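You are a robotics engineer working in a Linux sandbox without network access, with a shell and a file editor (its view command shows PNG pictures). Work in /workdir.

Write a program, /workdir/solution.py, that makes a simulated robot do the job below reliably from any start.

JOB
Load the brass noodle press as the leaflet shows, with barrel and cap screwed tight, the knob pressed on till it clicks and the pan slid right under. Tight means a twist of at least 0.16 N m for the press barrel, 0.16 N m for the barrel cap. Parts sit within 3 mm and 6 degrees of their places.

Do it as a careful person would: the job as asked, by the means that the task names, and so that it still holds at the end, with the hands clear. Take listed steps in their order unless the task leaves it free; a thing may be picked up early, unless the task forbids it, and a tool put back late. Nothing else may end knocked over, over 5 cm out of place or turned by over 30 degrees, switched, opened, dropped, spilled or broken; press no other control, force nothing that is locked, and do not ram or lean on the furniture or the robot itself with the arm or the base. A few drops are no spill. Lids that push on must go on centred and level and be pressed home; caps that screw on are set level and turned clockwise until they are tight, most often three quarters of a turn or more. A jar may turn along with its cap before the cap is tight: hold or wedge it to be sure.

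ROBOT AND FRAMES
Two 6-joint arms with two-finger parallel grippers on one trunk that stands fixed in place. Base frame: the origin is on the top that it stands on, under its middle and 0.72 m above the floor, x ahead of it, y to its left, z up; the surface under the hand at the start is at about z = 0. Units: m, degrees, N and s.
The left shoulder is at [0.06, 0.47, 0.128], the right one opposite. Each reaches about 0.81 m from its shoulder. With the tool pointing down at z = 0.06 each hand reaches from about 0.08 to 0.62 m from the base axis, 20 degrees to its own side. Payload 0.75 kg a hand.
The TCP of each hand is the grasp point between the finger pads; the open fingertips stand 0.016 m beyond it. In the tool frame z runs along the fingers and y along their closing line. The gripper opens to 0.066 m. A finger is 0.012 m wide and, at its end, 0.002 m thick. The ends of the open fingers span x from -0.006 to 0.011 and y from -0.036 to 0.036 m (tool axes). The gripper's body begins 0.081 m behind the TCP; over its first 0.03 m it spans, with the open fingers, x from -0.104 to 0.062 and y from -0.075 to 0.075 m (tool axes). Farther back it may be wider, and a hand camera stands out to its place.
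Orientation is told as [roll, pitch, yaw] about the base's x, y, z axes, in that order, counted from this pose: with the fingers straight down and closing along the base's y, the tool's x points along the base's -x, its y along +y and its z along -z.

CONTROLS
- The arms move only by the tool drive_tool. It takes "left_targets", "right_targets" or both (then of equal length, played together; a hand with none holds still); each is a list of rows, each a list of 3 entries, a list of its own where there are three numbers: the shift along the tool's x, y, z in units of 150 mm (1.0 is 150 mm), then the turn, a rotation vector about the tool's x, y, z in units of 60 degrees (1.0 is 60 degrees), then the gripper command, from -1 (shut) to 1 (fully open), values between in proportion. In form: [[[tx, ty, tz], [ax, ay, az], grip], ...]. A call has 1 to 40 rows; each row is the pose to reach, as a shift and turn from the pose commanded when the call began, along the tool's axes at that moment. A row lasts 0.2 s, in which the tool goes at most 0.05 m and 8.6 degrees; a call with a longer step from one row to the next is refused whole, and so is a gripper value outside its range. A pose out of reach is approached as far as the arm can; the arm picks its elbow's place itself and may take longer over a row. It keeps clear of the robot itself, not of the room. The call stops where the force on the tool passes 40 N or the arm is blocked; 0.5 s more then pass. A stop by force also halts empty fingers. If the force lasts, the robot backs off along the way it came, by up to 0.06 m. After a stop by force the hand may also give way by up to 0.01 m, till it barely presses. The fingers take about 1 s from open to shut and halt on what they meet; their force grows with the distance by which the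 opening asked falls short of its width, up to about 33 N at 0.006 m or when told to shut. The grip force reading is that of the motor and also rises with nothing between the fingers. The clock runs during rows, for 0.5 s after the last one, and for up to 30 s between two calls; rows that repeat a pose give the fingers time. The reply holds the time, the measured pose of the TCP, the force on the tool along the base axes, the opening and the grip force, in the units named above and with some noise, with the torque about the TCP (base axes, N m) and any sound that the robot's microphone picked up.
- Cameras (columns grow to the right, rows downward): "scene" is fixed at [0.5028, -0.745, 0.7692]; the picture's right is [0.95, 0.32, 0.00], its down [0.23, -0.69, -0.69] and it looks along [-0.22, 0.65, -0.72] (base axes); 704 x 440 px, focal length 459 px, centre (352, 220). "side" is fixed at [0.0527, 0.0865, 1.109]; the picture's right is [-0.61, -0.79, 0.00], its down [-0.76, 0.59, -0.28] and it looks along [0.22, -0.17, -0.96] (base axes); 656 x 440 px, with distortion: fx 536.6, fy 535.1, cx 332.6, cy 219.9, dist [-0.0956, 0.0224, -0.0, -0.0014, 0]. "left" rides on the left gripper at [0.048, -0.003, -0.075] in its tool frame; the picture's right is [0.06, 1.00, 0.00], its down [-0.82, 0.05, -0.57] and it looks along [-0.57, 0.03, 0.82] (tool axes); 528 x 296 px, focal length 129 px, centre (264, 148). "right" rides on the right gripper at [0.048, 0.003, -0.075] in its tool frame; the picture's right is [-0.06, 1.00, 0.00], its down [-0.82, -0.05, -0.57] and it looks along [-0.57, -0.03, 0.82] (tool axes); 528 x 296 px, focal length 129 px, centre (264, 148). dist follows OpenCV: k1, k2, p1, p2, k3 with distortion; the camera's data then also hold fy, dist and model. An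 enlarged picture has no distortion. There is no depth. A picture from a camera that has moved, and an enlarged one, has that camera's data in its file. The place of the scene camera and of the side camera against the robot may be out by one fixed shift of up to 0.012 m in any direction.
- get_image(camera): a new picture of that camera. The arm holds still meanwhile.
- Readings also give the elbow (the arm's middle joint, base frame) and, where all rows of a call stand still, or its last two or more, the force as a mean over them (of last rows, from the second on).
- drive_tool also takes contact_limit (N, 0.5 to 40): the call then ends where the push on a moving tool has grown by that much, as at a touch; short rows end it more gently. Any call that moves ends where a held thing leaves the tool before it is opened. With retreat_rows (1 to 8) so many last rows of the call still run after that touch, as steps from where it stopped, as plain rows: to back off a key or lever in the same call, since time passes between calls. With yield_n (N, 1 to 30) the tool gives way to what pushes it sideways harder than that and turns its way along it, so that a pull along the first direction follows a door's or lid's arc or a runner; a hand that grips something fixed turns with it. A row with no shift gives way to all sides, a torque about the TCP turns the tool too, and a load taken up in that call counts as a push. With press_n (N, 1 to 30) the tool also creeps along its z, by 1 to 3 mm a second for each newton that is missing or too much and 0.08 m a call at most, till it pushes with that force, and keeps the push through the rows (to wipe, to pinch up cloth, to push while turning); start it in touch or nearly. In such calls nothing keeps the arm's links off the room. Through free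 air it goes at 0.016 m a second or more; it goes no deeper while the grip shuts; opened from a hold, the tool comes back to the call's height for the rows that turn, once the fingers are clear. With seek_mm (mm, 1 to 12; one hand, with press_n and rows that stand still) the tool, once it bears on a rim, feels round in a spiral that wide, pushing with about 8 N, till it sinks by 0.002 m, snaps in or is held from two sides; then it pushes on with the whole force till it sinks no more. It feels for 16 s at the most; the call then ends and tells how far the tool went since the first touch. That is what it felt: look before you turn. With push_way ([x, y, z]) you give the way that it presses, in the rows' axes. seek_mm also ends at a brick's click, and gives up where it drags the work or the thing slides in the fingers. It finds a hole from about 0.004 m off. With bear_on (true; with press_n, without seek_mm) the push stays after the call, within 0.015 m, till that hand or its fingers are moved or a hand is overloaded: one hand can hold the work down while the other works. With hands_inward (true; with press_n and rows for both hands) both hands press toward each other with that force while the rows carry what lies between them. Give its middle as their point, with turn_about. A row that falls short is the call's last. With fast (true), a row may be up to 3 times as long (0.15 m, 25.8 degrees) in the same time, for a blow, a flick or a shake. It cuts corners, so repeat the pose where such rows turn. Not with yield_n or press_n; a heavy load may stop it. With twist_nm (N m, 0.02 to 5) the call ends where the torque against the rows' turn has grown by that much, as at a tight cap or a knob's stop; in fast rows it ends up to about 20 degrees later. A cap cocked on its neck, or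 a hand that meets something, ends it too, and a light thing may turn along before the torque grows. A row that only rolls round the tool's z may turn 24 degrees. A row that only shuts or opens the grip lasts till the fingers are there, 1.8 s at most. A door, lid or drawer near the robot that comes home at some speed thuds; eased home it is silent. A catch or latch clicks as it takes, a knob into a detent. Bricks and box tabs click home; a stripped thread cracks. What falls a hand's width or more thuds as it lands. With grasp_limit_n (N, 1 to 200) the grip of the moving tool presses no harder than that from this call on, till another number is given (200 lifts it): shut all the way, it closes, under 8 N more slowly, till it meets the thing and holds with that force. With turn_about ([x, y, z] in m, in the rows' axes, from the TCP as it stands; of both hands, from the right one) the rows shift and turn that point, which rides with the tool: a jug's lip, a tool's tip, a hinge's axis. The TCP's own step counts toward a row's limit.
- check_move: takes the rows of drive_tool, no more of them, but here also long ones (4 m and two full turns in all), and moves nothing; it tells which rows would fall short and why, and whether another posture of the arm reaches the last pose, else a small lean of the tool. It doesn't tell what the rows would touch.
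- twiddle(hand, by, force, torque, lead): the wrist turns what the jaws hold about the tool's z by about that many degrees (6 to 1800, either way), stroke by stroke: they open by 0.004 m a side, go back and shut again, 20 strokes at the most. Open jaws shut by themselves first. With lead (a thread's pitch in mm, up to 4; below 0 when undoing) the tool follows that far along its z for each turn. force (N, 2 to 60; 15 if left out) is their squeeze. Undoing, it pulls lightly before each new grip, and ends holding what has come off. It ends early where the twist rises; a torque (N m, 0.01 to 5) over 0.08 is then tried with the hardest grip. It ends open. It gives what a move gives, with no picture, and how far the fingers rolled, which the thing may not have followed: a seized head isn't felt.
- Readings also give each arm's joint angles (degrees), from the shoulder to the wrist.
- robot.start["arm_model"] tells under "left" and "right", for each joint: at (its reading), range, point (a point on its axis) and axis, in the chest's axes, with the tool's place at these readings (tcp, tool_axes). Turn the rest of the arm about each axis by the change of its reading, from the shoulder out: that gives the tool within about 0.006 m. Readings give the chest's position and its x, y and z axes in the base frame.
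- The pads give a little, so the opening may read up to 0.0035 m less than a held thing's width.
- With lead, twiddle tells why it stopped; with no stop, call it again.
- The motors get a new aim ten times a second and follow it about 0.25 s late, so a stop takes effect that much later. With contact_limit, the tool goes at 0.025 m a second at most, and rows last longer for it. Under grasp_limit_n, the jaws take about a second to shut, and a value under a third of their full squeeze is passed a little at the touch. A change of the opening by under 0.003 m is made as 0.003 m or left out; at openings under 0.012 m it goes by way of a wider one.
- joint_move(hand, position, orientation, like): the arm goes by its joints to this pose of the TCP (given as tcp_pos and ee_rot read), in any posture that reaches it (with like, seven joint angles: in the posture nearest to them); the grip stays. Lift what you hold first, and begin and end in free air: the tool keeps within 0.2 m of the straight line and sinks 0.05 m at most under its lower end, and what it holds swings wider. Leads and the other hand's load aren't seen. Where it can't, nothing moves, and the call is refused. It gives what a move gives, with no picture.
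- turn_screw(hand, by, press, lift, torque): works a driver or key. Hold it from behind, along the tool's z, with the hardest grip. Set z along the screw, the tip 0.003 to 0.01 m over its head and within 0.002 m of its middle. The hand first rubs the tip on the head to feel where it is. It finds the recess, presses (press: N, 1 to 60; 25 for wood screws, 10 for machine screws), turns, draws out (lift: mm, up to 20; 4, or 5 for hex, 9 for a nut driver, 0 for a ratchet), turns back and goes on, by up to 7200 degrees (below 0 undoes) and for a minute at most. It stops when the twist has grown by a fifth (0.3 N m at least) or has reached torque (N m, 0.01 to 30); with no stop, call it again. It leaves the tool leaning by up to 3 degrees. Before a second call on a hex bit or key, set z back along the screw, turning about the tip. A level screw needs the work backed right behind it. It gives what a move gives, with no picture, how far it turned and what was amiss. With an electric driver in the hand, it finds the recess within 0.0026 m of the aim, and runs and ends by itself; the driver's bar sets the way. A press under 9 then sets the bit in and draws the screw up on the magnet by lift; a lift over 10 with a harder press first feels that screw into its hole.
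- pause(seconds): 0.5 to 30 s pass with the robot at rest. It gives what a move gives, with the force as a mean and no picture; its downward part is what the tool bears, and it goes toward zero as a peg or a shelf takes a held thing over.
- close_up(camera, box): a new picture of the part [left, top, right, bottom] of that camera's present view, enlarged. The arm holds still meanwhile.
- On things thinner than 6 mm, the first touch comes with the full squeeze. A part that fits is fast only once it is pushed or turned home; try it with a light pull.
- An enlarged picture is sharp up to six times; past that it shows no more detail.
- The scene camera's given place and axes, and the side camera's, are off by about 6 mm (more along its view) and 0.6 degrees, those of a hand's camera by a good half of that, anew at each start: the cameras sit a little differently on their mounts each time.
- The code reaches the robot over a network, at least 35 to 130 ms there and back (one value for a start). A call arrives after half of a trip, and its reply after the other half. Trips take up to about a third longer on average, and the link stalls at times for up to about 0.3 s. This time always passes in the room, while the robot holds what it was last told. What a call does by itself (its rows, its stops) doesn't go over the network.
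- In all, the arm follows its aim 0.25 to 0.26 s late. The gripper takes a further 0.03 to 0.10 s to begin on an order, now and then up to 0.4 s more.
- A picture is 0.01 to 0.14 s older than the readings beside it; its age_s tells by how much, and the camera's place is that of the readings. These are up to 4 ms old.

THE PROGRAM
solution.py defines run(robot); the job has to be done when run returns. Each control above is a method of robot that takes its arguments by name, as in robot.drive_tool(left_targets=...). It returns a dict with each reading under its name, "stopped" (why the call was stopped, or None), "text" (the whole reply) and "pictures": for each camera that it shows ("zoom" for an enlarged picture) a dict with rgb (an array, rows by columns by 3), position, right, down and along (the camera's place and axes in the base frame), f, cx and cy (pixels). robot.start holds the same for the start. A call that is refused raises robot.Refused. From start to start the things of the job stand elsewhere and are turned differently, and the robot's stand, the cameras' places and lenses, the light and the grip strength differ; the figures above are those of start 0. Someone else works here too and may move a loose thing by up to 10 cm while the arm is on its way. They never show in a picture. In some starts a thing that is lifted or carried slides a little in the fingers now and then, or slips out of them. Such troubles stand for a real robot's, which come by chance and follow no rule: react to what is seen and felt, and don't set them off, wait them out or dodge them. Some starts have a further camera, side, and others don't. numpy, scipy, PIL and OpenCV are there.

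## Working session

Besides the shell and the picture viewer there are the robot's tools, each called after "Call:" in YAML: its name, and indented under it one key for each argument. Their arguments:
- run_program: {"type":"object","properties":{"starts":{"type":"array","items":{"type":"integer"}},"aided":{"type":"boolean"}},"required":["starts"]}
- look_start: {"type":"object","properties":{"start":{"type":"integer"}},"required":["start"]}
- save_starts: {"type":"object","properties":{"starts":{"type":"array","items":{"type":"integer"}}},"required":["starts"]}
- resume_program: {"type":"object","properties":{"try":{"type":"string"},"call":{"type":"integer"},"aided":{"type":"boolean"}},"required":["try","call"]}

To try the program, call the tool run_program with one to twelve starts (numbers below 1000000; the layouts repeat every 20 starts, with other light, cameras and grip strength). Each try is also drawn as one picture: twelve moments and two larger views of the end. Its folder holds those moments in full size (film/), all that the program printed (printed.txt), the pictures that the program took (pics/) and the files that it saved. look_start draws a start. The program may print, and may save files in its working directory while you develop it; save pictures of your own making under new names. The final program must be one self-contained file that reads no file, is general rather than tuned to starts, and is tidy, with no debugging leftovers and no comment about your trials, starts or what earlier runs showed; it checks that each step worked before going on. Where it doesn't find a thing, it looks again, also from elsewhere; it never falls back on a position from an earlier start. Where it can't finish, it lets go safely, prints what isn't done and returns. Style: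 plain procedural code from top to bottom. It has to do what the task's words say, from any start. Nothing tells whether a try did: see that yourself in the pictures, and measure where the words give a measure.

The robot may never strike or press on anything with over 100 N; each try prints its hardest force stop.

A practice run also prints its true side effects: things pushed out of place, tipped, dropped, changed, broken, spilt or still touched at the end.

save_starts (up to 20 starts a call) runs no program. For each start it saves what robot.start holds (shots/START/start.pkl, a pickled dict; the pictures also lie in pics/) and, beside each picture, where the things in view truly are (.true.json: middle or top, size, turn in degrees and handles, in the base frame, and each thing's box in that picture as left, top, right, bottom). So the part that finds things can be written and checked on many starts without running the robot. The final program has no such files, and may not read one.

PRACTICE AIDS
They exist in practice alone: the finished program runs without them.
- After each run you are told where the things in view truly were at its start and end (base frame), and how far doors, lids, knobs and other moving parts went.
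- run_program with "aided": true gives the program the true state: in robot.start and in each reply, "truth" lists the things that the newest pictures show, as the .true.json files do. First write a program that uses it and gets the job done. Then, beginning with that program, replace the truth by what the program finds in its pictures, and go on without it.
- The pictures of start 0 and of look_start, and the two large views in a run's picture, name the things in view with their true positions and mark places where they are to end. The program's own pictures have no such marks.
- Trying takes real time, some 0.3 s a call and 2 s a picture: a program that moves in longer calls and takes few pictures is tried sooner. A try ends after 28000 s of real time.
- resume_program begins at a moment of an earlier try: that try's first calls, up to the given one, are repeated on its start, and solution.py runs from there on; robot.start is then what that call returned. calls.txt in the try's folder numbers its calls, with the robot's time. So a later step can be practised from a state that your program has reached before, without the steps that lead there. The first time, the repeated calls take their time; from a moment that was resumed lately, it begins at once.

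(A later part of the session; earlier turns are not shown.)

View /workdir/dev/a.png

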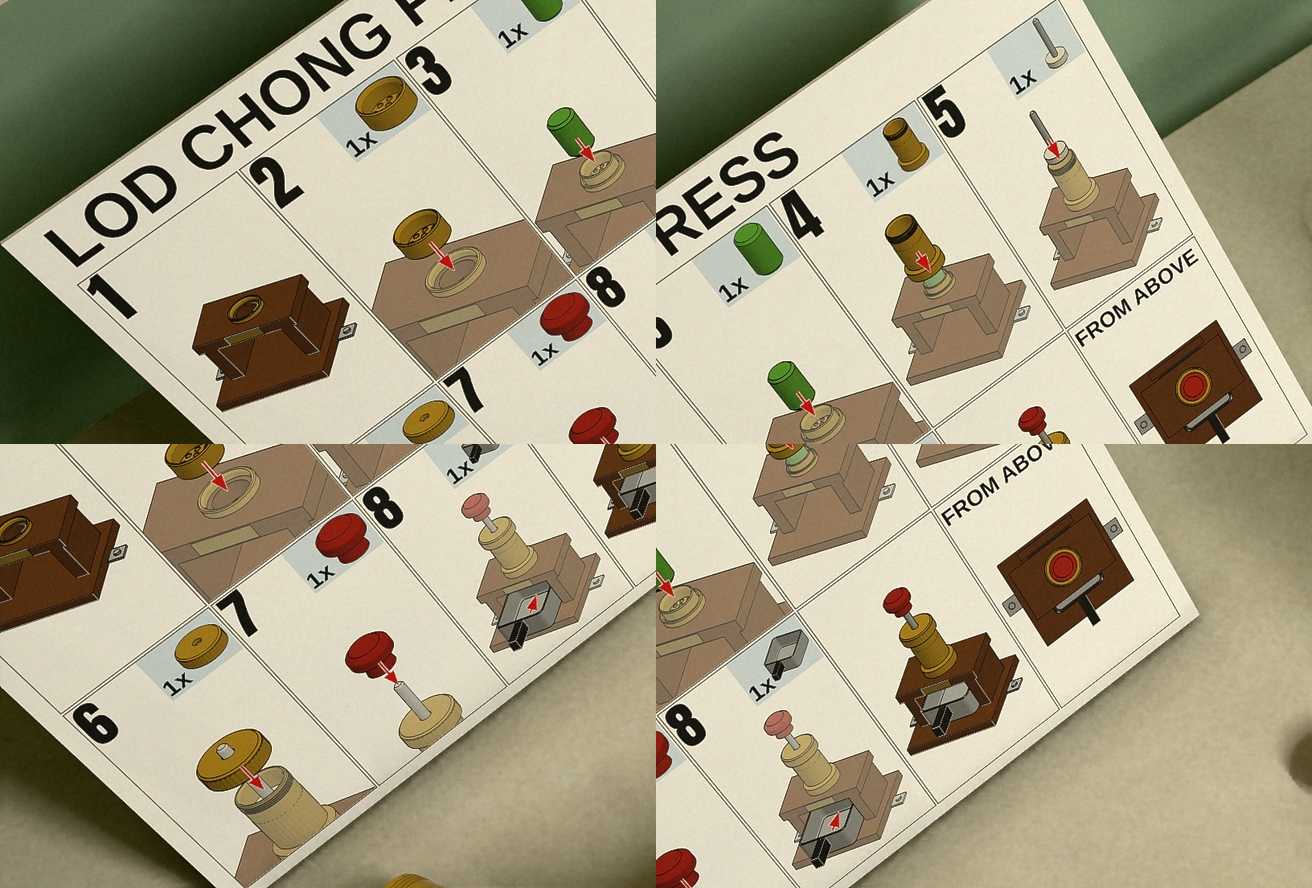

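View /workdir/runs/002_start0/film.png

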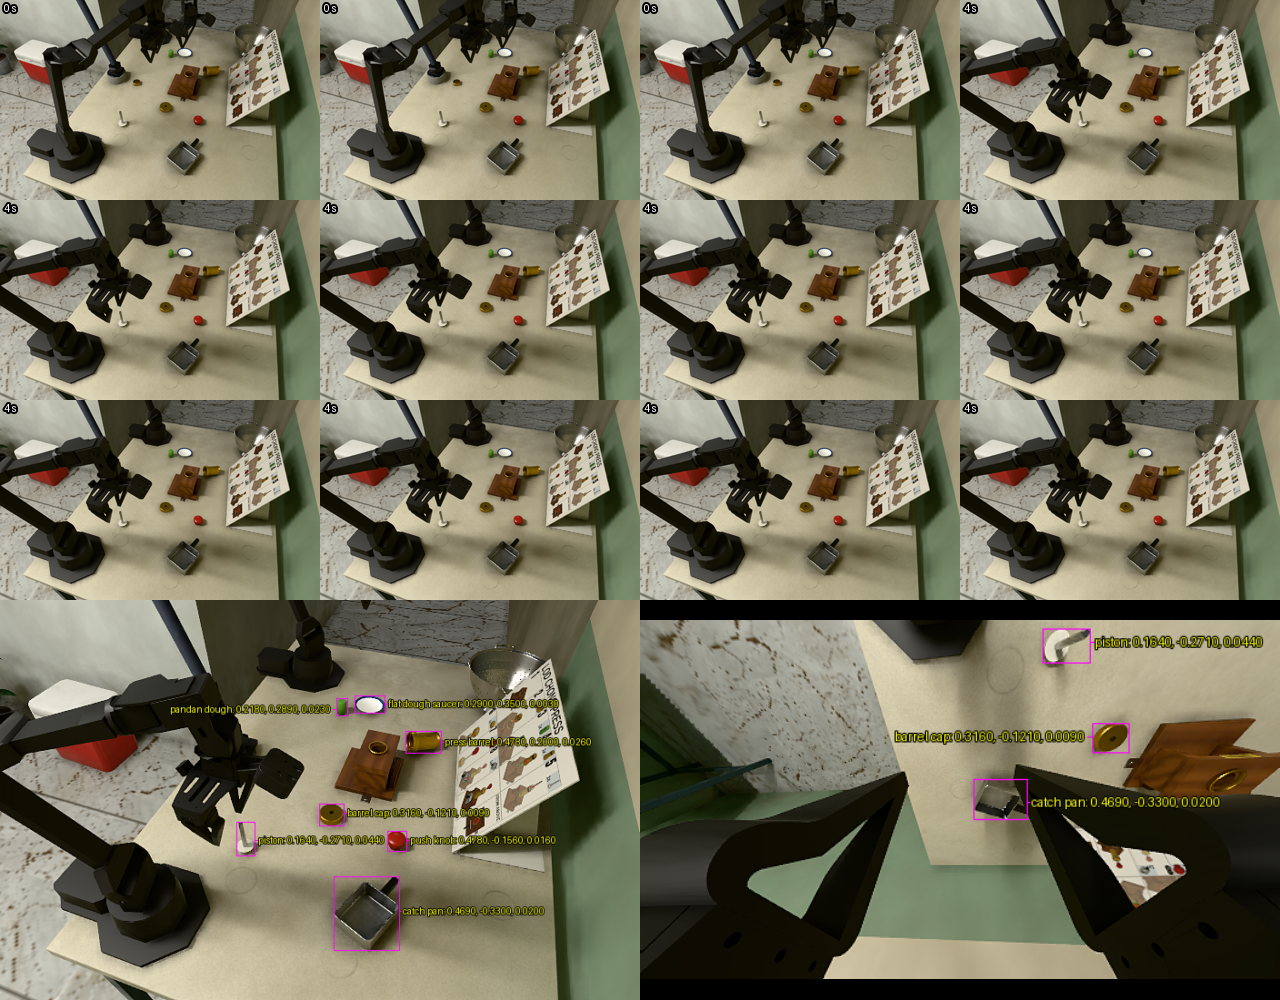

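```bash
cd /workdir; python3 -c "
import pickle,cv2,numpy as np,json,glob
T={}
for s in range(20):
    th={}
    for f in glob.glob(f'shots/{s}/pics/*.true.json'):
        for t in json.load(open(f))['things']: th[t['name']]=t
    T[s]=th
names=sorted({n for s in T for n in T[s]})
for n in names:
    print(n)
    print('  '+' | '.join(f\"{s}:{T[s][n]['centre'][0]:.2f},{T[s][n]['centre'][1]:.2f},y{T[s][n]['yaw']:.0f}\"+(f\",t{T[s][n]['tilt']}\" if T[s][n]['tilt'] else '') for s in T if n in T[s]))
    print('  ',{tuple(T[s][n]['size']) for s in T if n in T[s]})
"
cat > solution.py <<'EOF'
import numpy as np
def proj(p,c):
    d=np.array(p)-c['position']; z=d@c['along']
    return np.array([c['cx']+c['f']*(d@c['right'])/z, c['cy']+c['f']*(d@c['down'])/z]),z
def run(robot):
    T={t['name']:t for t in robot.start['truth']}
    r=robot.joint_move(hand='left',position=[0.3,0.55,0.3],orientation=[0,0,0])
    r=robot.joint_move(hand='right',position=[0.3,-0.55,0.3],orientation=[0,0,0])
    for cam in ('scene','side'):
        c=robot.get_image(camera=cam)['pictures'][cam]
        P=[T[n]['centre'] for n in ['die cup','pandan dough','piston','catch pan','press barrel','barrel cap','push knob']]
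        L=T['leaflet']['centre']
        P+=[[L[0]-0.27,L[1],0.05],[L[0]-0.27,L[1],0.08]]
        for i,p in enumerate(P):
            uv,z=proj(p,c)
            w=90 if i==7 else 50
            try: robot.close_up(camera=cam,box=[int(uv[0]-w),int(uv[1]-w*.6),int(uv[0]+w),int(uv[1]+w*.6)])
            except robot.Refused as e: print(e)
EOF
```

```text
barrel cap
  0:0.32,-0.12,y-36 | 1:0.02,-0.20,y178 | 2:0.22,-0.15,y-159 | 3:0.32,-0.03,y-140 | 4:0.20,-0.11,y91 | 5:0.32,-0.20,y7 | 6:0.40,-0.13,y92 | 7:0.26,-0.20,y-67 | 8:0.12,-0.20,y-41 | 9:0.31,-0.22,y-93 | 10:0.18,-0.14,y-17 | 11:0.22,-0.17,y133 | 12:0.25,-0.14,y123 | 13:0.24,-0.08,y-173 | 14:0.21,-0.01,y0 | 15:0.37,-0.19,y-115 | 16:0.19,-0.02,y-159 | 17:0.23,-0.17,y-109 | 18:0.20,-0.20,y164 | 19:0.17,-0.07,y78
   {(0.056, 0.056, 0.017)}
catch pan
  0:0.47,-0.33,y157 | 1:0.33,-0.37,y180 | 2:0.41,-0.34,y8 | 3:0.35,-0.26,y-134 | 4:0.25,-0.37,y-145 | 5:0.39,-0.35,y32 | 6:0.37,-0.28,y-136 | 7:0.45,-0.43,y-23 | 8:0.34,-0.31,y-25 | 9:0.31,-0.44,y91 | 10:0.56,-0.31,y169 | 11:0.32,-0.38,y-96 | 12:0.36,-0.37,y67 | 13:0.52,-0.33,y-4 | 14:0.36,-0.30,y25 | 15:0.45,-0.35,y-6 | 16:0.33,-0.15,y18 | 17:0.41,-0.40,y19 | 18:0.42,-0.40,y-76 | 19:0.28,-0.42,y-9
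   {(0.086, 0.148, 0.04)}
colander
  1:0.47,0.39,y-82 | 8:0.57,0.39,y-82 | 9:0.62,0.39,y-82 | 15:0.67,0.39,y-82
   {(0.3, 0.236, 0.125)}
die cup
  0:0.12,-0.01,y62 | 1:0.18,0.20,y157 | 2:0.16,0.01,y-82 | 3:0.44,0.08,y-133 | 4:0.13,0.11,y-25 | 5:0.14,0.06,y175 | 6:0.17,-0.05,y-27 | 7:0.15,-0.15,y-125 | 8:0.06,0.25,y101 | 9:0.12,-0.11,y120 | 10:0.32,0.36,y-110 | 11:0.26,0.11,y34 | 12:0.17,0.18,y-61 | 13:0.23,0.02,y-134 | 14:0.27,0.02,y178 | 15:0.17,-0.21,y70 | 16:0.40,0.42,y52 | 17:0.22,-0.02,y110 | 18:0.17,0.10,y44 | 19:0.42,0.28,y58
   {(0.038, 0.038, 0.017)}
flat dough saucer
  0:0.29,0.35,y-90 | 1:0.09,0.25,y-90 | 2:0.24,0.30,y-90 | 3:0.24,0.40,y-90 | 4:0.29,0.25,y-90 | 5:0.24,0.30,y-90 | 6:0.24,0.30,y-90 | 7:0.24,0.25,y-90 | 8:0.19,0.25,y-90 | 9:0.36,0.30,y-86 | 10:0.21,0.30,y-75 | 11:0.24,0.25,y-90 | 12:0.24,0.30,y-90 | 13:0.29,0.25,y-90 | 14:0.29,0.25,y-90 | 15:0.29,0.25,y-90 | 16:0.24,0.40,y-90 | 17:0.29,0.25,y-90 | 18:0.24,0.30,y-90 | 19:0.24,0.30,y-90
   {(0.084, 0.084, 0.006)}
leaflet
  0:0.68,0.08,y-86 | 1:0.48,-0.05,y-87 | 2:0.56,0.00,y-91 | 3:0.63,0.06,y-90 | 4:0.69,-0.03,y-92 | 5:0.60,0.00,y-88 | 6:0.62,0.03,y-83 | 7:0.61,-0.05,y-94 | 8:0.56,-0.11,y-98 | 9:0.53,-0.09,y-85 | 10:0.51,0.02,y-94 | 11:0.63,-0.04,y-90 | 12:0.62,0.04,y-85 | 13:0.68,-0.04,y-89 | 14:0.66,-0.01,y-99 | 15:0.61,-0.03,y-91 | 16:0.63,0.13,y-92 | 17:0.67,-0.09,y-89 | 18:0.61,0.00,y-92 | 19:0.62,0.03,y-84
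   {(0.42, 0.193, 0.265)}
pandan dough
  0:0.22,0.29,y11 | 1:0.04,-0.08,y-102 | 2:0.34,0.28,y105 | 3:0.41,0.39,y63 | 4:0.20,0.10,y5 | 5:0.19,0.12,y-20 | 6:0.32,0.39,y179 | 7:0.24,0.08,y64 | 8:0.35,0.21,y-84 | 9:0.38,0.34,y82 | 10:0.25,0.38,y-33,t90 | 11:0.41,0.26,y166 | 12:0.21,0.03,y149 | 13:0.18,0.10,y113 | 14:0.47,0.08,y20 | 15:0.47,0.04,y88 | 16:0.36,0.25,y-111 | 17:0.30,0.06,y-41 | 18:0.08,0.15,y1 | 19:0.27,0.19,y31
   {(0.03, 0.03, 0.045)}
piston
  0:0.16,-0.27,y170 | 1:0.12,0.08,y42 | 2:0.13,-0.20,y1 | 3:0.20,-0.21,y-25 | 4:0.51,-0.10,y40 | 5:0.43,-0.19,y68 | 6:0.39,0.12,y139 | 7:0.17,-0.06,y-32 | 8:0.39,-0.18,y87 | 9:0.04,-0.15,y20 | 10:0.21,-0.06,y68 | 11:0.35,-0.26,y146 | 12:0.34,-0.16,y-87 | 13:0.49,0.06,y-10 | 14:0.20,-0.12,y-91 | 15:0.24,-0.03,y-68 | 16:0.46,-0.17,y-147 | 17:0.36,-0.23,y-149 | 18:0.19,-0.04,y39 | 19:0.38,-0.13,y103
   {(0.038, 0.038, 0.088)}
press barrel
  0:0.48,0.20,y30,t95 | 1:0.31,0.06,y93,t95 | 2:0.32,0.18,y78,t95 | 3:0.33,0.26,y15,t95 | 4:0.39,0.14,y-136,t95 | 5:0.41,0.23,y-74,t95 | 6:0.43,0.20,y-18,t95 | 7:0.41,0.14,y132,t95 | 8:0.28,0.26,y92,t95 | 9:0.26,0.14,y-174,t95 | 10:0.19,0.13,y121,t95 | 11:0.47,-0.01,y35,t95 | 12:0.31,0.15,y71,t95 | 13:0.42,0.19,y0,t95 | 14:0.25,0.11,y-99,t95 | 15:0.37,0.13,y117,t95 | 16:0.47,0.26,y-97,t95 | 17:0.51,0.11,y38,t95 | 18:0.42,0.18,y74,t95 | 19:0.42,0.07,y96,t95
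   {(0.057, 0.057, 0.08)}
push knob
  0:0.48,-0.16,y-50 | 1:0.14,-0.24,y57 | 2:0.33,-0.19,y24 | 3:0.12,-0.10,y167 | 4:0.27,-0.16,y174 | 5:0.08,-0.12,y-8 | 6:0.10,-0.25,y90 | 7:0.27,-0.33,y-129 | 8:0.23,-0.37,y-4 | 9:0.19,-0.36,y63 | 10:0.31,-0.30,y52 | 11:0.07,-0.19,y109 | 12:0.17,-0.23,y149 | 13:0.27,-0.18,y-76 | 14:0.12,-0.19,y68 | 15:0.05,-0.24,y31 | 16:0.22,-0.21,y-115 | 17:0.15,-0.16,y-67 | 18:0.30,-0.16,y-103 | 19:0.31,-0.22,y0
   {(0.042, 0.042, 0.031)}
```

Call:
run_program:
  starts: [2]
  aided: true

```text
start 2: the program ran to its end; ended at 6 s after 22 calls; force stops 0; side effects: none; picture: runs/003_start2/film.png
truly, at the start (base frame, m): die cup middle [0.16, 0.015, 0.009], turned -82.0 degrees; pandan dough middle [0.336, 0.281, 0.023], turned 105.0 degrees; piston middle [0.132, -0.195, 0.044], turned 1.0 degrees; catch pan middle [0.414, -0.344, 0.02], turned 8.0 degrees; press barrel middle [0.321, 0.177, 0.026], turned 78.0 degrees; barrel cap middle [0.217, -0.149, 0.009], turned -159.0 degrees; push knob middle [0.334, -0.193, 0.016], turned 24.0 degrees; leaflet middle [0.565, 0.0, 0.133], turned -91.0 degrees; flat dough saucer middle [0.24, 0.3, 0.003], turned -90.0 degrees
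truly, at the end (base frame, m): die cup middle [0.16, 0.015, 0.009], turned -82.0 degrees; pandan dough middle [0.336, 0.281, 0.023], turned 105.0 degrees; piston middle [0.132, -0.195, 0.044], turned 1.0 degrees; catch pan middle [0.414, -0.344, 0.02], turned 8.0 degrees; press barrel middle [0.321, 0.177, 0.026], turned 78.0 degrees; barrel cap middle [0.217, -0.149, 0.009], turned -159.0 degrees; push knob middle [0.334, -0.193, 0.016], turned 24.0 degrees; flat dough saucer middle [0.24, 0.3, 0.003], turned -90.0 degrees; colander middle [0.62, 0.44, 0.063], turned -82.0 degrees
```

```bash
cd /workdir; cat > dev/mont.py <<'EOF'
import sys,cv2,numpy as np,glob,os
def mont(ims,cols,out,w=None,labels=None):
    w=w or ims[0].shape[1]
    ims=[cv2.resize(i,(w,int(round(i.shape[0]*w/i.shape[1]))),interpolation=cv2.INTER_AREA if i.shape[1]>w else cv2.INTER_CUBIC) for i in ims]
    h=max(i.shape[0] for i in ims)
    ims=[np.pad(i,((0,h-i.shape[0]),(0,0),(0,0))) for i in ims]
    if labels:
        for i,l in zip(ims,labels):
            cv2.putText(i,l,(3,13),0,0.45,(0,0,0),3);cv2.putText(i,l,(3,13),0,0.45,(0,255,255),1)
    while len(ims)%cols: ims.append(ims[0]*0)
    cv2.imwrite(out,np.vstack([np.hstack(ims[i:i+cols]) for i in range(0,len(ims),cols)]))
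if __name__=='__main__':
    cols,w=int(sys.argv[1]),int(sys.argv[2]); fs=sys.argv[3:]
    mont([cv2.imread(f) for f in fs],cols,'/workdir/dev/a.png',w,[os.path.basename(f)[:-4] for f in fs])
EOF
python3 dev/mont.py 3 520 $(ls runs/003_start2/pics/*zoom.png | head -9); cp dev/a.png dev/b.png;  python3 dev/mont.py 3 520 $(ls runs/003_start2/pics/*zoom.png | tail -9)
```

```text
(no output)
```

View /workdir/dev/b.png

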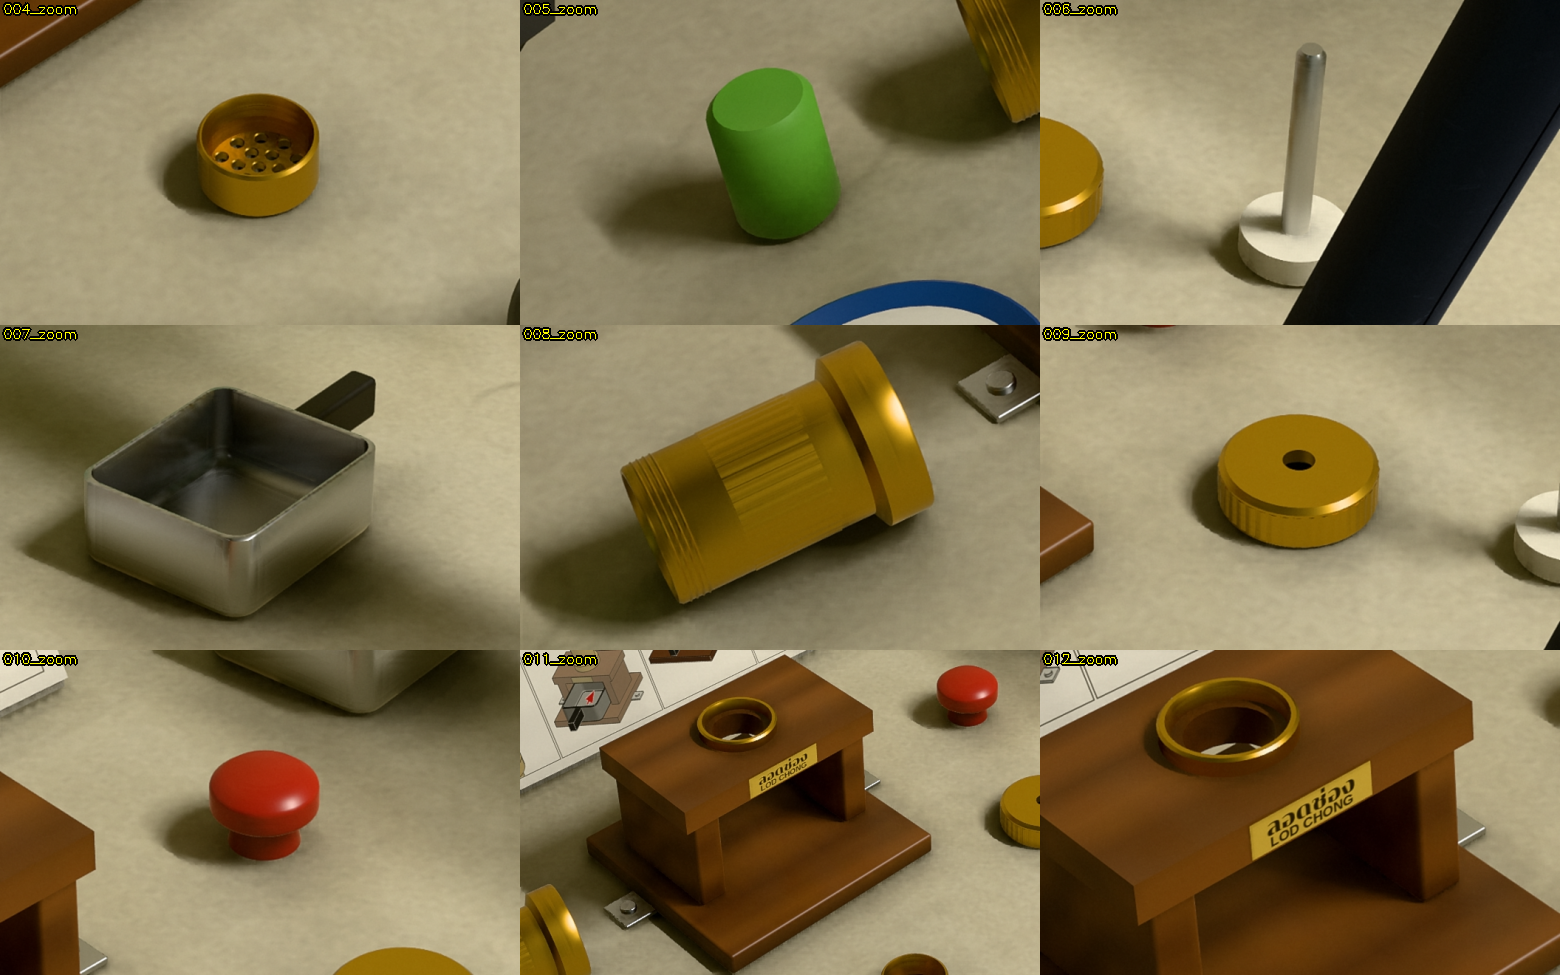

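View /workdir/dev/a.png

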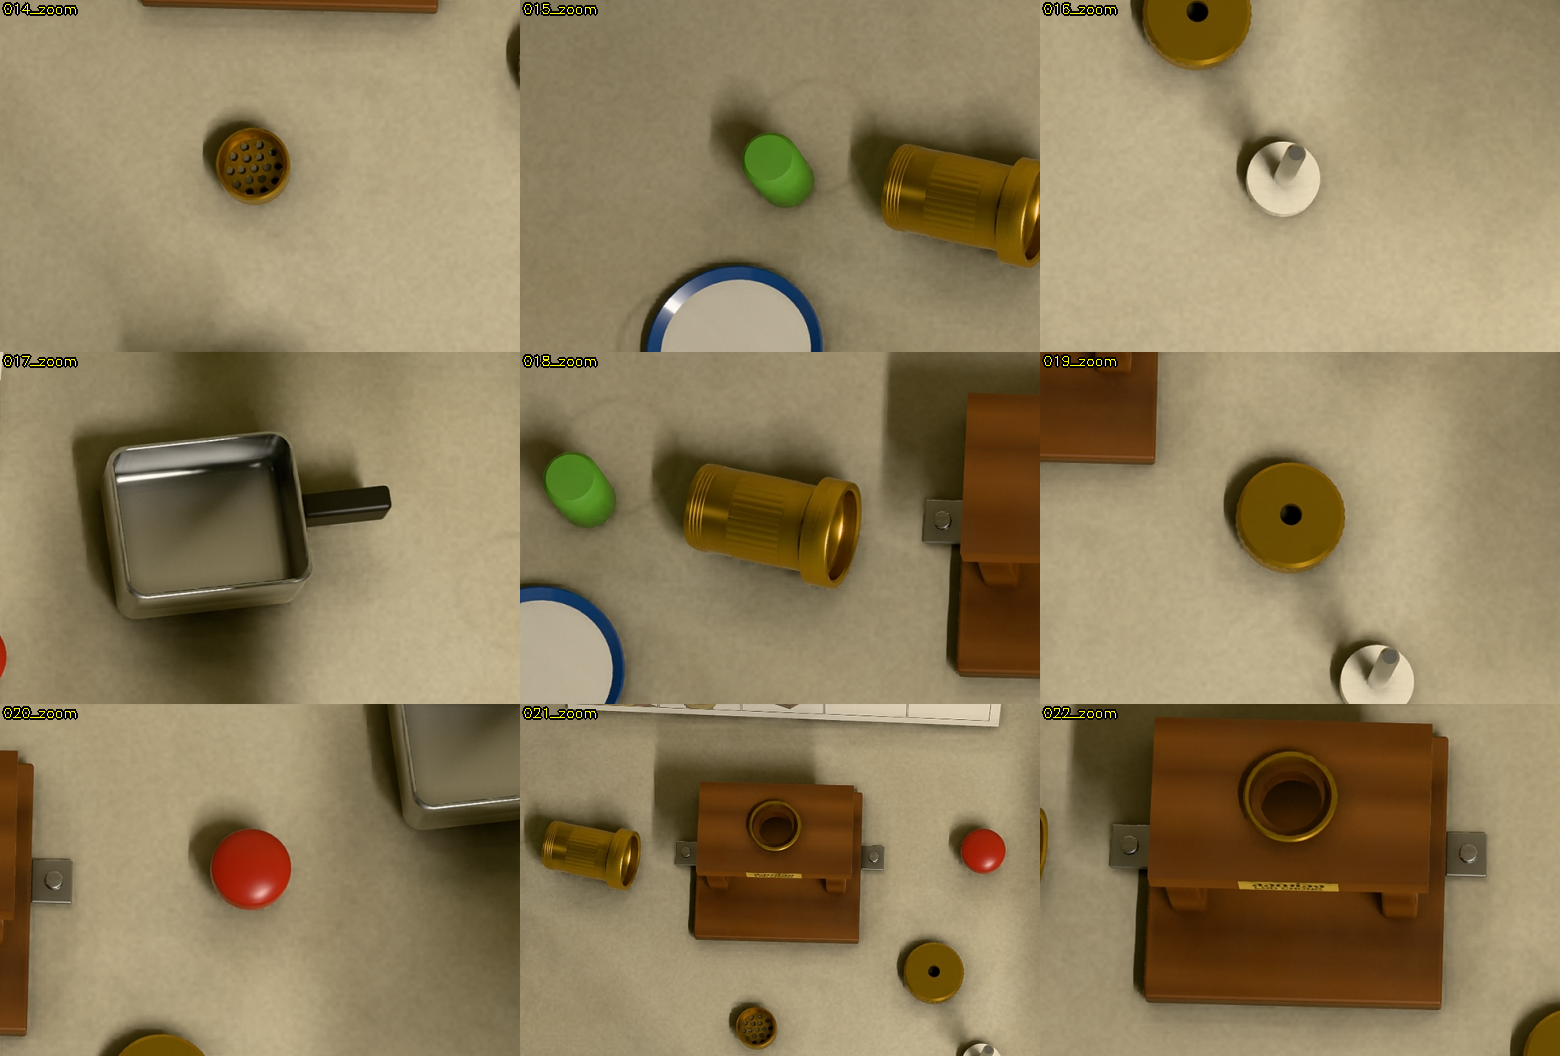

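```bash
cd /workdir; cat > solution.py <<'EOF'
import numpy as np, time, os, pickle, sys
def run(robot):
    print(os.getcwd(), os.listdir('.'), os.path.exists('/workdir/dev/mont.py'), os.cpu_count())
    t=time.time()
    r=robot.joint_move(hand='right',position=[0.3,-0.45,0.3],orientation=[0,0,0])
    r=robot.joint_move(hand='left',position=[0.27,0.05,0.2],orientation=[0,0,0])
    print(time.time()-t, r['text']); t=time.time()
    r=robot.drive_tool(left_targets=[[[0,0,0.1],[0,0,0],1]]*2)
    print(time.time()-t, r['text'], r['pictures'].keys(), r['stopped']); t=time.time()
    for i in range(8):
        r=robot.drive_tool(left_targets=[[[0,1/150,0],[0,0,0],1]])
        print(r['left_tcp_pos'],r['left_ee_rot'],r['left_joint angles'],r['left_ft_force'],r['clock'])
    for i in range(8):
        r=robot.drive_tool(left_targets=[[[1/150,0,0],[0,0,0],1]])
        print(r['left_tcp_pos'],r['left_ee_rot'],r['left_joint angles'],r['left_ft_force'],r['clock'])
    print(time.time()-t); t=time.time()
    r=robot.pause(seconds=2)
    print(time.time()-t, r['text']); t=time.time()
    r=robot.get_image(camera='left')
    print(time.time()-t, r.keys(), {k:v for k,v in r['pictures']['left'].items() if k!='rgb'}); t=time.time()
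    r=robot.close_up(camera='left',box=[132,74,396,222])
    print(time.time()-t, r['text'],r.keys(), {k:v for k,v in r['pictures']['zoom'].items() if k!='rgb'}); t=time.time()
    r=robot.close_up(camera='left',box=[220,100,308,188])
    print(time.time()-t, r['text'], {k:v for k,v in r['pictures']['zoom'].items() if k!='rgb'},r['pictures']['zoom']['rgb'].shape); t=time.time()
    r=robot.close_up(camera='left',box=[100.5,0,188.5,50])
    print(time.time()-t, r['text'], {k:v for k,v in r['pictures']['zoom'].items() if k!='rgb'},r['truth']); t=time.time()
    r=robot.check_move(left_targets=[[[-3,0,0],[0,0,0],1]])
    print(time.time()-t, r); t=time.time()
    r=robot.drive_tool(left_targets=[[[0,0,0],[0,0,0],-1]])
    print(time.time()-t, r['text']); t=time.time()
    r=robot.close_up(camera='left',box=[132,74,396,222])
EOF
```

```text
(no output)
```

Call:
run_program:
  starts: [2]
  aided: true

```text
start 2: the program ran to its end; ended at 20 s after 27 calls; force stops 0; side effects: none; picture: runs/004_start2/film.png
truly, at the start (base frame, m): die cup middle [0.16, 0.015, 0.009], turned -82.0 degrees; pandan dough middle [0.336, 0.281, 0.023], turned 105.0 degrees; piston middle [0.132, -0.195, 0.044], turned 1.0 degrees; catch pan middle [0.414, -0.344, 0.02], turned 8.0 degrees; press barrel middle [0.321, 0.177, 0.026], turned 78.0 degrees; barrel cap middle [0.217, -0.149, 0.009], turned -159.0 degrees; push knob middle [0.334, -0.193, 0.016], turned 24.0 degrees; leaflet middle [0.565, 0.0, 0.133], turned -91.0 degrees; flat dough saucer middle [0.24, 0.3, 0.003], turned -90.0 degrees
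truly, at the end (base frame, m): die cup middle [0.16, 0.015, 0.009], turned -82.0 degrees; pandan dough middle [0.336, 0.281, 0.023], turned 105.0 degrees; piston middle [0.132, -0.195, 0.044], turned 1.0 degrees; catch pan middle [0.414, -0.344, 0.02], turned 8.0 degrees; press barrel middle [0.321, 0.177, 0.026], turned 78.0 degrees; barrel cap middle [0.217, -0.149, 0.009], turned -159.0 degrees; push knob middle [0.334, -0.193, 0.016], turned 24.0 degrees; flat dough saucer middle [0.24, 0.3, 0.003], turned -90.0 degrees; leaflet middle [0.565, 0.0, 0.133], turned -91.0 degrees
, 'foot_top_z': [0.0, 0.265]}]
0.26755285263061523 {'stopped': None, 'text': 'left hand would fall short: row 1 (row 1: the arm is stretched; short by 0.288 m and 0.0 degrees; no clear posture reaches the last pose from here)', 'left hand would fall short': 'row 1 (row 1: the arm is stretched; short by 0.288 m and 0.0 degrees; no clear posture reaches the last pose from here)', 'truth': [{'name': 'die cup', 'centre': [0.16, 0.015, 0.009], 'size': [0.038, 0.038, 0.017], 'yaw': -82.0, 'tilt': 0, 'foot_top_z': [0.0, 0.017]}, {'name': 'pandan dough', 'centre': [0.336, 0.281, 0.023], 'size': [0.03, 0.03, 0.045], 'yaw': 105.0, 'tilt': 0, 'foot_top_z': [0.0, 0.045]}, {'name': 'piston', 'centre': [0.132, -0.195, 0.044], 'size': [0.038, 0.038, 0.088], 'yaw': 1.0, 'tilt': 0, 'foot_top_z': [0.0, 0.088]}, {'name': 'catch pan', 'centre': [0.414, -0.344, 0.02], 'size': [0.086, 0.148, 0.04], 'yaw': 8.0, 'tilt': 0, 'foot_top_z': [0.0, 0.04]}, {'name': 'press barrel', 'centre': [0.321, 0.177, 0.026], 'size': [0.057, 0.057, 0.08], 'yaw': 78.0, 'tilt': 95, 'foot_top_z': [-0.006, 0.058]}, {'name': 'barrel cap', 'centre': [0.217, -0.149, 0.009], 'size': [0.056, 0.056, 0.017], 'yaw': -159.0, 'tilt': 0, 'foot_top_z':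 [0.0, 0.017]}, {'name': 'push knob', 'centre': [0.334, -0.193, 0.016], 'size': [0.042, 0.042, 0.031], 'yaw': 24.0, 'tilt': 0, 'foot_top_z': [0.0, 0.031]}, {'name': 'flat dough saucer', 'centre': [0.24, 0.3, 0.003], 'size': [0.084, 0.084, 0.006], 'yaw': -90.0, 'tilt': 0, 'foot_top_z': [0.0, 0.006]}, {'name': 'leaflet', 'centre': [0.565, 0.0, 0.133], 'size': [0.42, 0.193, 0.265], 'yaw': -91.0, 'tilt': 0, 'foot_top_z': [0.0, 0.265]}], 'pictures': {}}
2.393038034439087 clock: 20.2
left_tcp_pos: [0.2629, 0.0584, 0.1704]
left_ee_rot: [1.8, 0.8, 0.1]
left_ft_force: [3.0, -5.1, 1.1]
left_mean force: [3.66, -6.62, 0.82]
left_moment: [0.04, 0.08, 0.0]
left_grip_width: 0.0
left_gripper_force: 24.0
left_joint angles: [63.8, 21.7, 0.0, 71.2, -0.1, 89.1, 63.8]
left_elbow: [0.1331, 0.3209, 0.3849]
right_tcp_pos: [0.3013, -0.4493, 0.296]
right_ee_rot: [-0.1, 0.8, 0.2]
right_ft_force: [1.6, 0.1, 0.3]
right_mean force: [2.11, 0.44, 0.75]
right_moment: [0.06, -0.06, -0.01]
right_grip_width: 0.066
right_gripper_force: 0.0
right_joint angles: [4.9, -20.2, 0.0, 97.6, 0.0, 103.5, 4.7]
right_elbow: [0.0129, -0.4741, 0.4298]
left joints allow a turn about the tool's z of: [230.0, -110.0]
chest position: [0.0001, 0.0001, 0.128]
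chest axes: [[1.0, 0.0, 0.0], [0.0, 1.0, 0.0], [0.0, 0.0, 1.0]]
```

```bash
cd /workdir; ls runs/004_start2/pics | grep png | tr '\n' ' '
```

```text
000_left.png 000_right.png 000_scene.png 000_side.png 024_left.png 025_zoom.png 026_zoom.png 027_zoom.png 030_zoom.png 
```

```bash
cd /workdir; cut -c1-400 runs/004_start2/printed.txt | grep -v '^right' | head -90; python3 dev/mont.py 2 700 runs/004_start2/pics/024_left.png runs/004_start2/pics/*zoom.png
```

```text
/workdir/runs/004_start2 ['.link', 'solution.py', 'printed.txt', 'pics'] True 2
5.765913009643555 clock: 2.6
left_tcp_pos: [0.2676, 0.0494, 0.198]
left_ee_rot: [0.6, 0.1, -0.8]
left_ft_force: [0.4, -1.7, 2.2]
left_moment: [0.15, 0.05, -0.01]
left_grip_width: 0.066
left_gripper_force: 0.0
left_joint angles: [63.8, 22.9, 0.0, 64.0, -0.1, 93.7, 62.9]
left_elbow: [0.136, 0.3161, 0.381]
chest position: [0.0001, 0.0001, 0.128]
chest axes: [[1.0, 0.0, 0.0], [0.0, 1.0, 0.0], [0.0, 0.0, 1.0]]
2.1220343112945557 clock: 3.6
left_tcp_pos: [0.2691, 0.0511, 0.1794]
left_ee_rot: [0.9, 0.5, -0.2]
left_ft_force: [1.5, -2.8, 3.1]
left_moment: [0.18, 0.04, -0.02]
left_grip_width: 0.066
left_gripper_force: 0.0
left_joint angles: [63.5, 22.9, 0.0, 67.5, 0.1, 90.6, 63.2]
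left_elbow: [0.137, 0.3158, 0.3811]
left joints allow a turn about the tool's z of: [230.0, -110.0]
chest position: [0.0001, 0.0001, 0.128]
chest axes: [[1.0, 0.0, 0.0], [0.0, 1.0, 0.0], [0.0, 0.0, 1.0]] dict_keys([]) None
[0.2697, 0.0514, 0.179] [0.9, 0.5, -0.1] [63.4, 22.9, 0.0, 67.5, 0.1, 90.5, 63.2] [2.0, -3.2, 3.5] 4.3
[0.2695, 0.0519, 0.1771] [1.0, 0.6, -0.1] [63.4, 22.9, 0.0, 67.9, 0.1, 90.4, 63.2] [2.6, -3.9, 3.1] 5.1
[0.2693, 0.0527, 0.176] [1.2, 0.6, -0.1] [63.3, 22.9, 0.0, 68.1, 0.1, 90.3, 63.2] [3.3, -5.2, 2.5] 5.9
[0.2693, 0.0532, 0.1748] [1.3, 0.7, 0.0] [63.3, 22.9, 0.0, 68.4, 0.1, 90.2, 63.2] [2.9, -7.1, 3.1] 6.6
[0.2691, 0.0537, 0.1734] [1.4, 0.8, 0.0] [63.3, 22.9, 0.0, 68.7, 0.1, 90.1, 63.2] [3.4, -7.3, 2.1] 7.4
[0.2699, 0.055, 0.1718] [1.6, 0.9, 0.1] [63.2, 22.9, 0.0, 69.0, 0.1, 90.0, 63.2] [4.1, -8.4, 1.4] 8.2
[0.2693, 0.056, 0.1694] [1.8, 1.0, 0.1] [63.1, 22.9, 0.0, 69.5, 0.1, 89.7, 63.2] [4.1, -9.5, 2.1] 8.9
[0.2696, 0.0574, 0.1702] [1.8, 1.0, 0.1] [63.1, 22.6, 0.0, 69.8, 0.1, 89.7, 63.1] [4.7, -9.9, 2.0] 9.7
[0.2697, 0.0573, 0.1701] [1.8, 0.9, 0.1] [63.1, 22.5, 0.0, 69.9, 0.1, 89.6, 63.1] [4.4, -8.6, 0.5] 10.5
[0.2695, 0.0577, 0.1697] [1.8, 1.0, 0.1] [63.1, 22.5, 0.0, 70.0, 0.1, 89.6, 63.1] [4.4, -9.5, 1.3] 11.2
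[0.2686, 0.0576, 0.1698] [1.8, 1.0, 0.0] [63.1, 22.5, 0.0, 70.0, 0.1, 89.6, 63.1] [4.7, -8.1, 1.3] 12.0
[0.2678, 0.0573, 0.1697] [1.8, 1.0, 0.0] [63.3, 22.4, 0.0, 70.1, 0.1, 89.6, 63.2] [4.4, -8.1, 1.3] 12.8
[0.2668, 0.0568, 0.1699] [1.8, 1.0, 0.0] [63.4, 22.4, 0.0, 70.1, 0.1, 89.5, 63.3] [4.9, -9.3, 2.0] 13.5
[0.2654, 0.0574, 0.1688] [1.9, 1.0, 0.0] [63.5, 22.2, 0.0, 70.6, 0.1, 89.3, 63.5] [4.3, -10.0, 2.1] 14.3
[0.2651, 0.0577, 0.1693] [1.8, 1.0, 0.1] [63.5, 22.1, 0.0, 70.7, 0.1, 89.3, 63.5] [4.1, -9.6, 1.3] 15.0
[0.2637, 0.0588, 0.17] [1.8, 1.0, 0.1] [63.6, 21.8, 0.0, 71.1, 0.1, 89.2, 63.6] [5.3, -9.3, 1.7] 15.8
23.641327142715454
4.412914037704468 clock: 18.4
left_tcp_pos: [0.2632, 0.0584, 0.1702]
left_ee_rot: [1.8, 0.9, 0.1]
left_ft_force: [4.2, -8.6, 1.6]
left_mean force: [4.53, -8.66, 1.63]
left_moment: [0.16, 0.03, -0.02]
left_grip_width: 0.066
left_gripper_force: 0.0
left_joint angles: [63.7, 21.7, 0.0, 71.2, 0.1, 89.2, 63.7]
left_elbow: [0.1342, 0.3209, 0.3851]
chest position: [0.0001, 0.0001, 0.128]
chest axes: [[1.0, 0.0, 0.0], [0.0, 1.0, 0.0], [0.0, 0.0, 1.0]]
0.7192816734313965 dict_keys(['stopped', 'text', 'taken', 'truth', 'pictures']) {'position': array([0.2165, 0.0522, 0.245 ]), 'right': array([-0.0596,  0.9978,  0.0307]), 'down': array([0.8262, 0.0321, 0.5626]), 'along': array([ 0.5603,  0.059 , -0.8262]), 'f': 129.1, 'cx': 264.0, 'cy': 148.0, 'age_s': 0.017}
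0.57440185546875 2.00 times; it has an f, cx and cy of its own dict_keys(['stopped', 'text', '2.00 times; it has an f, cx and cy of its own', 'truth', 'pictures']) {'position': array([0.2165, 0.0522, 0.245 ]), 'right': array([-0.0596,  0.9978,  0.0307]), 'down': array([0.8262, 0.0321, 0.5626]), 'along': array([ 0.5603,  0.059 , -0.8262]), 'f': 258.2, 'cx': 264.0, 'cy': 148.0, 'age_s': 0.034}
0.5816535949707031 3.36 times; it has an f, cx and cy of its own {'position': array([0.2165, 0.0522, 0.245 ]), 'right': array([-0.0596,  0.9978,  0.0307]), 'down': array([0.8262, 0.0321, 0.5626]), 'along': array([ 0.5604,  0.059 , -0.8262]), 'f': 434.2, 'cx': 264.0, 'cy': 161.5, 'age_s': 0.028} (296, 528, 3)
0.4794344902038574 5.92 times; it has an f, cx and cy of its own {'position': array([0.2165, 0.0522, 0.245 ]), 'right': array([-0.0596,  0.9978,  0.0307]), 'down': array([0.8262, 0.0321, 0.5626]), 'along': array([ 0.5604,  0.059 , -0.8262]), 'f': 764.2, 'cx': 971.4, 'cy': 876.2, 'age_s': 0.031} [{'name': 'die cup', 'centre': [0.16, 0.015, 0.009], 'size': [0.038, 0.038, 0.017], 'yaw': -82.0, 'tilt'
0.26755285263061523 {'stopped': None, 'text': 'left hand would fall short: row 1 (row 1: the arm is stretched; short by 0.288 m and 0.0 degrees; no clear posture reaches the last pose from here)', 'left hand would fall short': 'row 1 (row 1: the arm is stretched; short by 0.288 m and 0.0 degrees; no clear posture reaches the last pose from here)', 'truth': [{'name': 'die cup', 'centre': [0.16, 0.0
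2.393038034439087 clock: 20.2
left_tcp_pos: [0.2629, 0.0584, 0.1704]
left_ee_rot: [1.8, 0.8, 0.1]
left_ft_force: [3.0, -5.1, 1.1]
left_mean force: [3.66, -6.62, 0.82]
left_moment: [0.04, 0.08, 0.0]
left_grip_width: 0.0
left_gripper_force: 24.0
left_joint angles: [63.8, 21.7, 0.0, 71.2, -0.1, 89.1, 63.8]
left_elbow: [0.1331, 0.3209, 0.3849]
left joints allow a turn about the tool's z of: [230.0, -110.0]
chest position: [0.0001, 0.0001, 0.128]
chest axes: [[1.0, 0.0, 0.0], [0.0, 1.0, 0.0], [0.0, 0.0, 1.0]]
```

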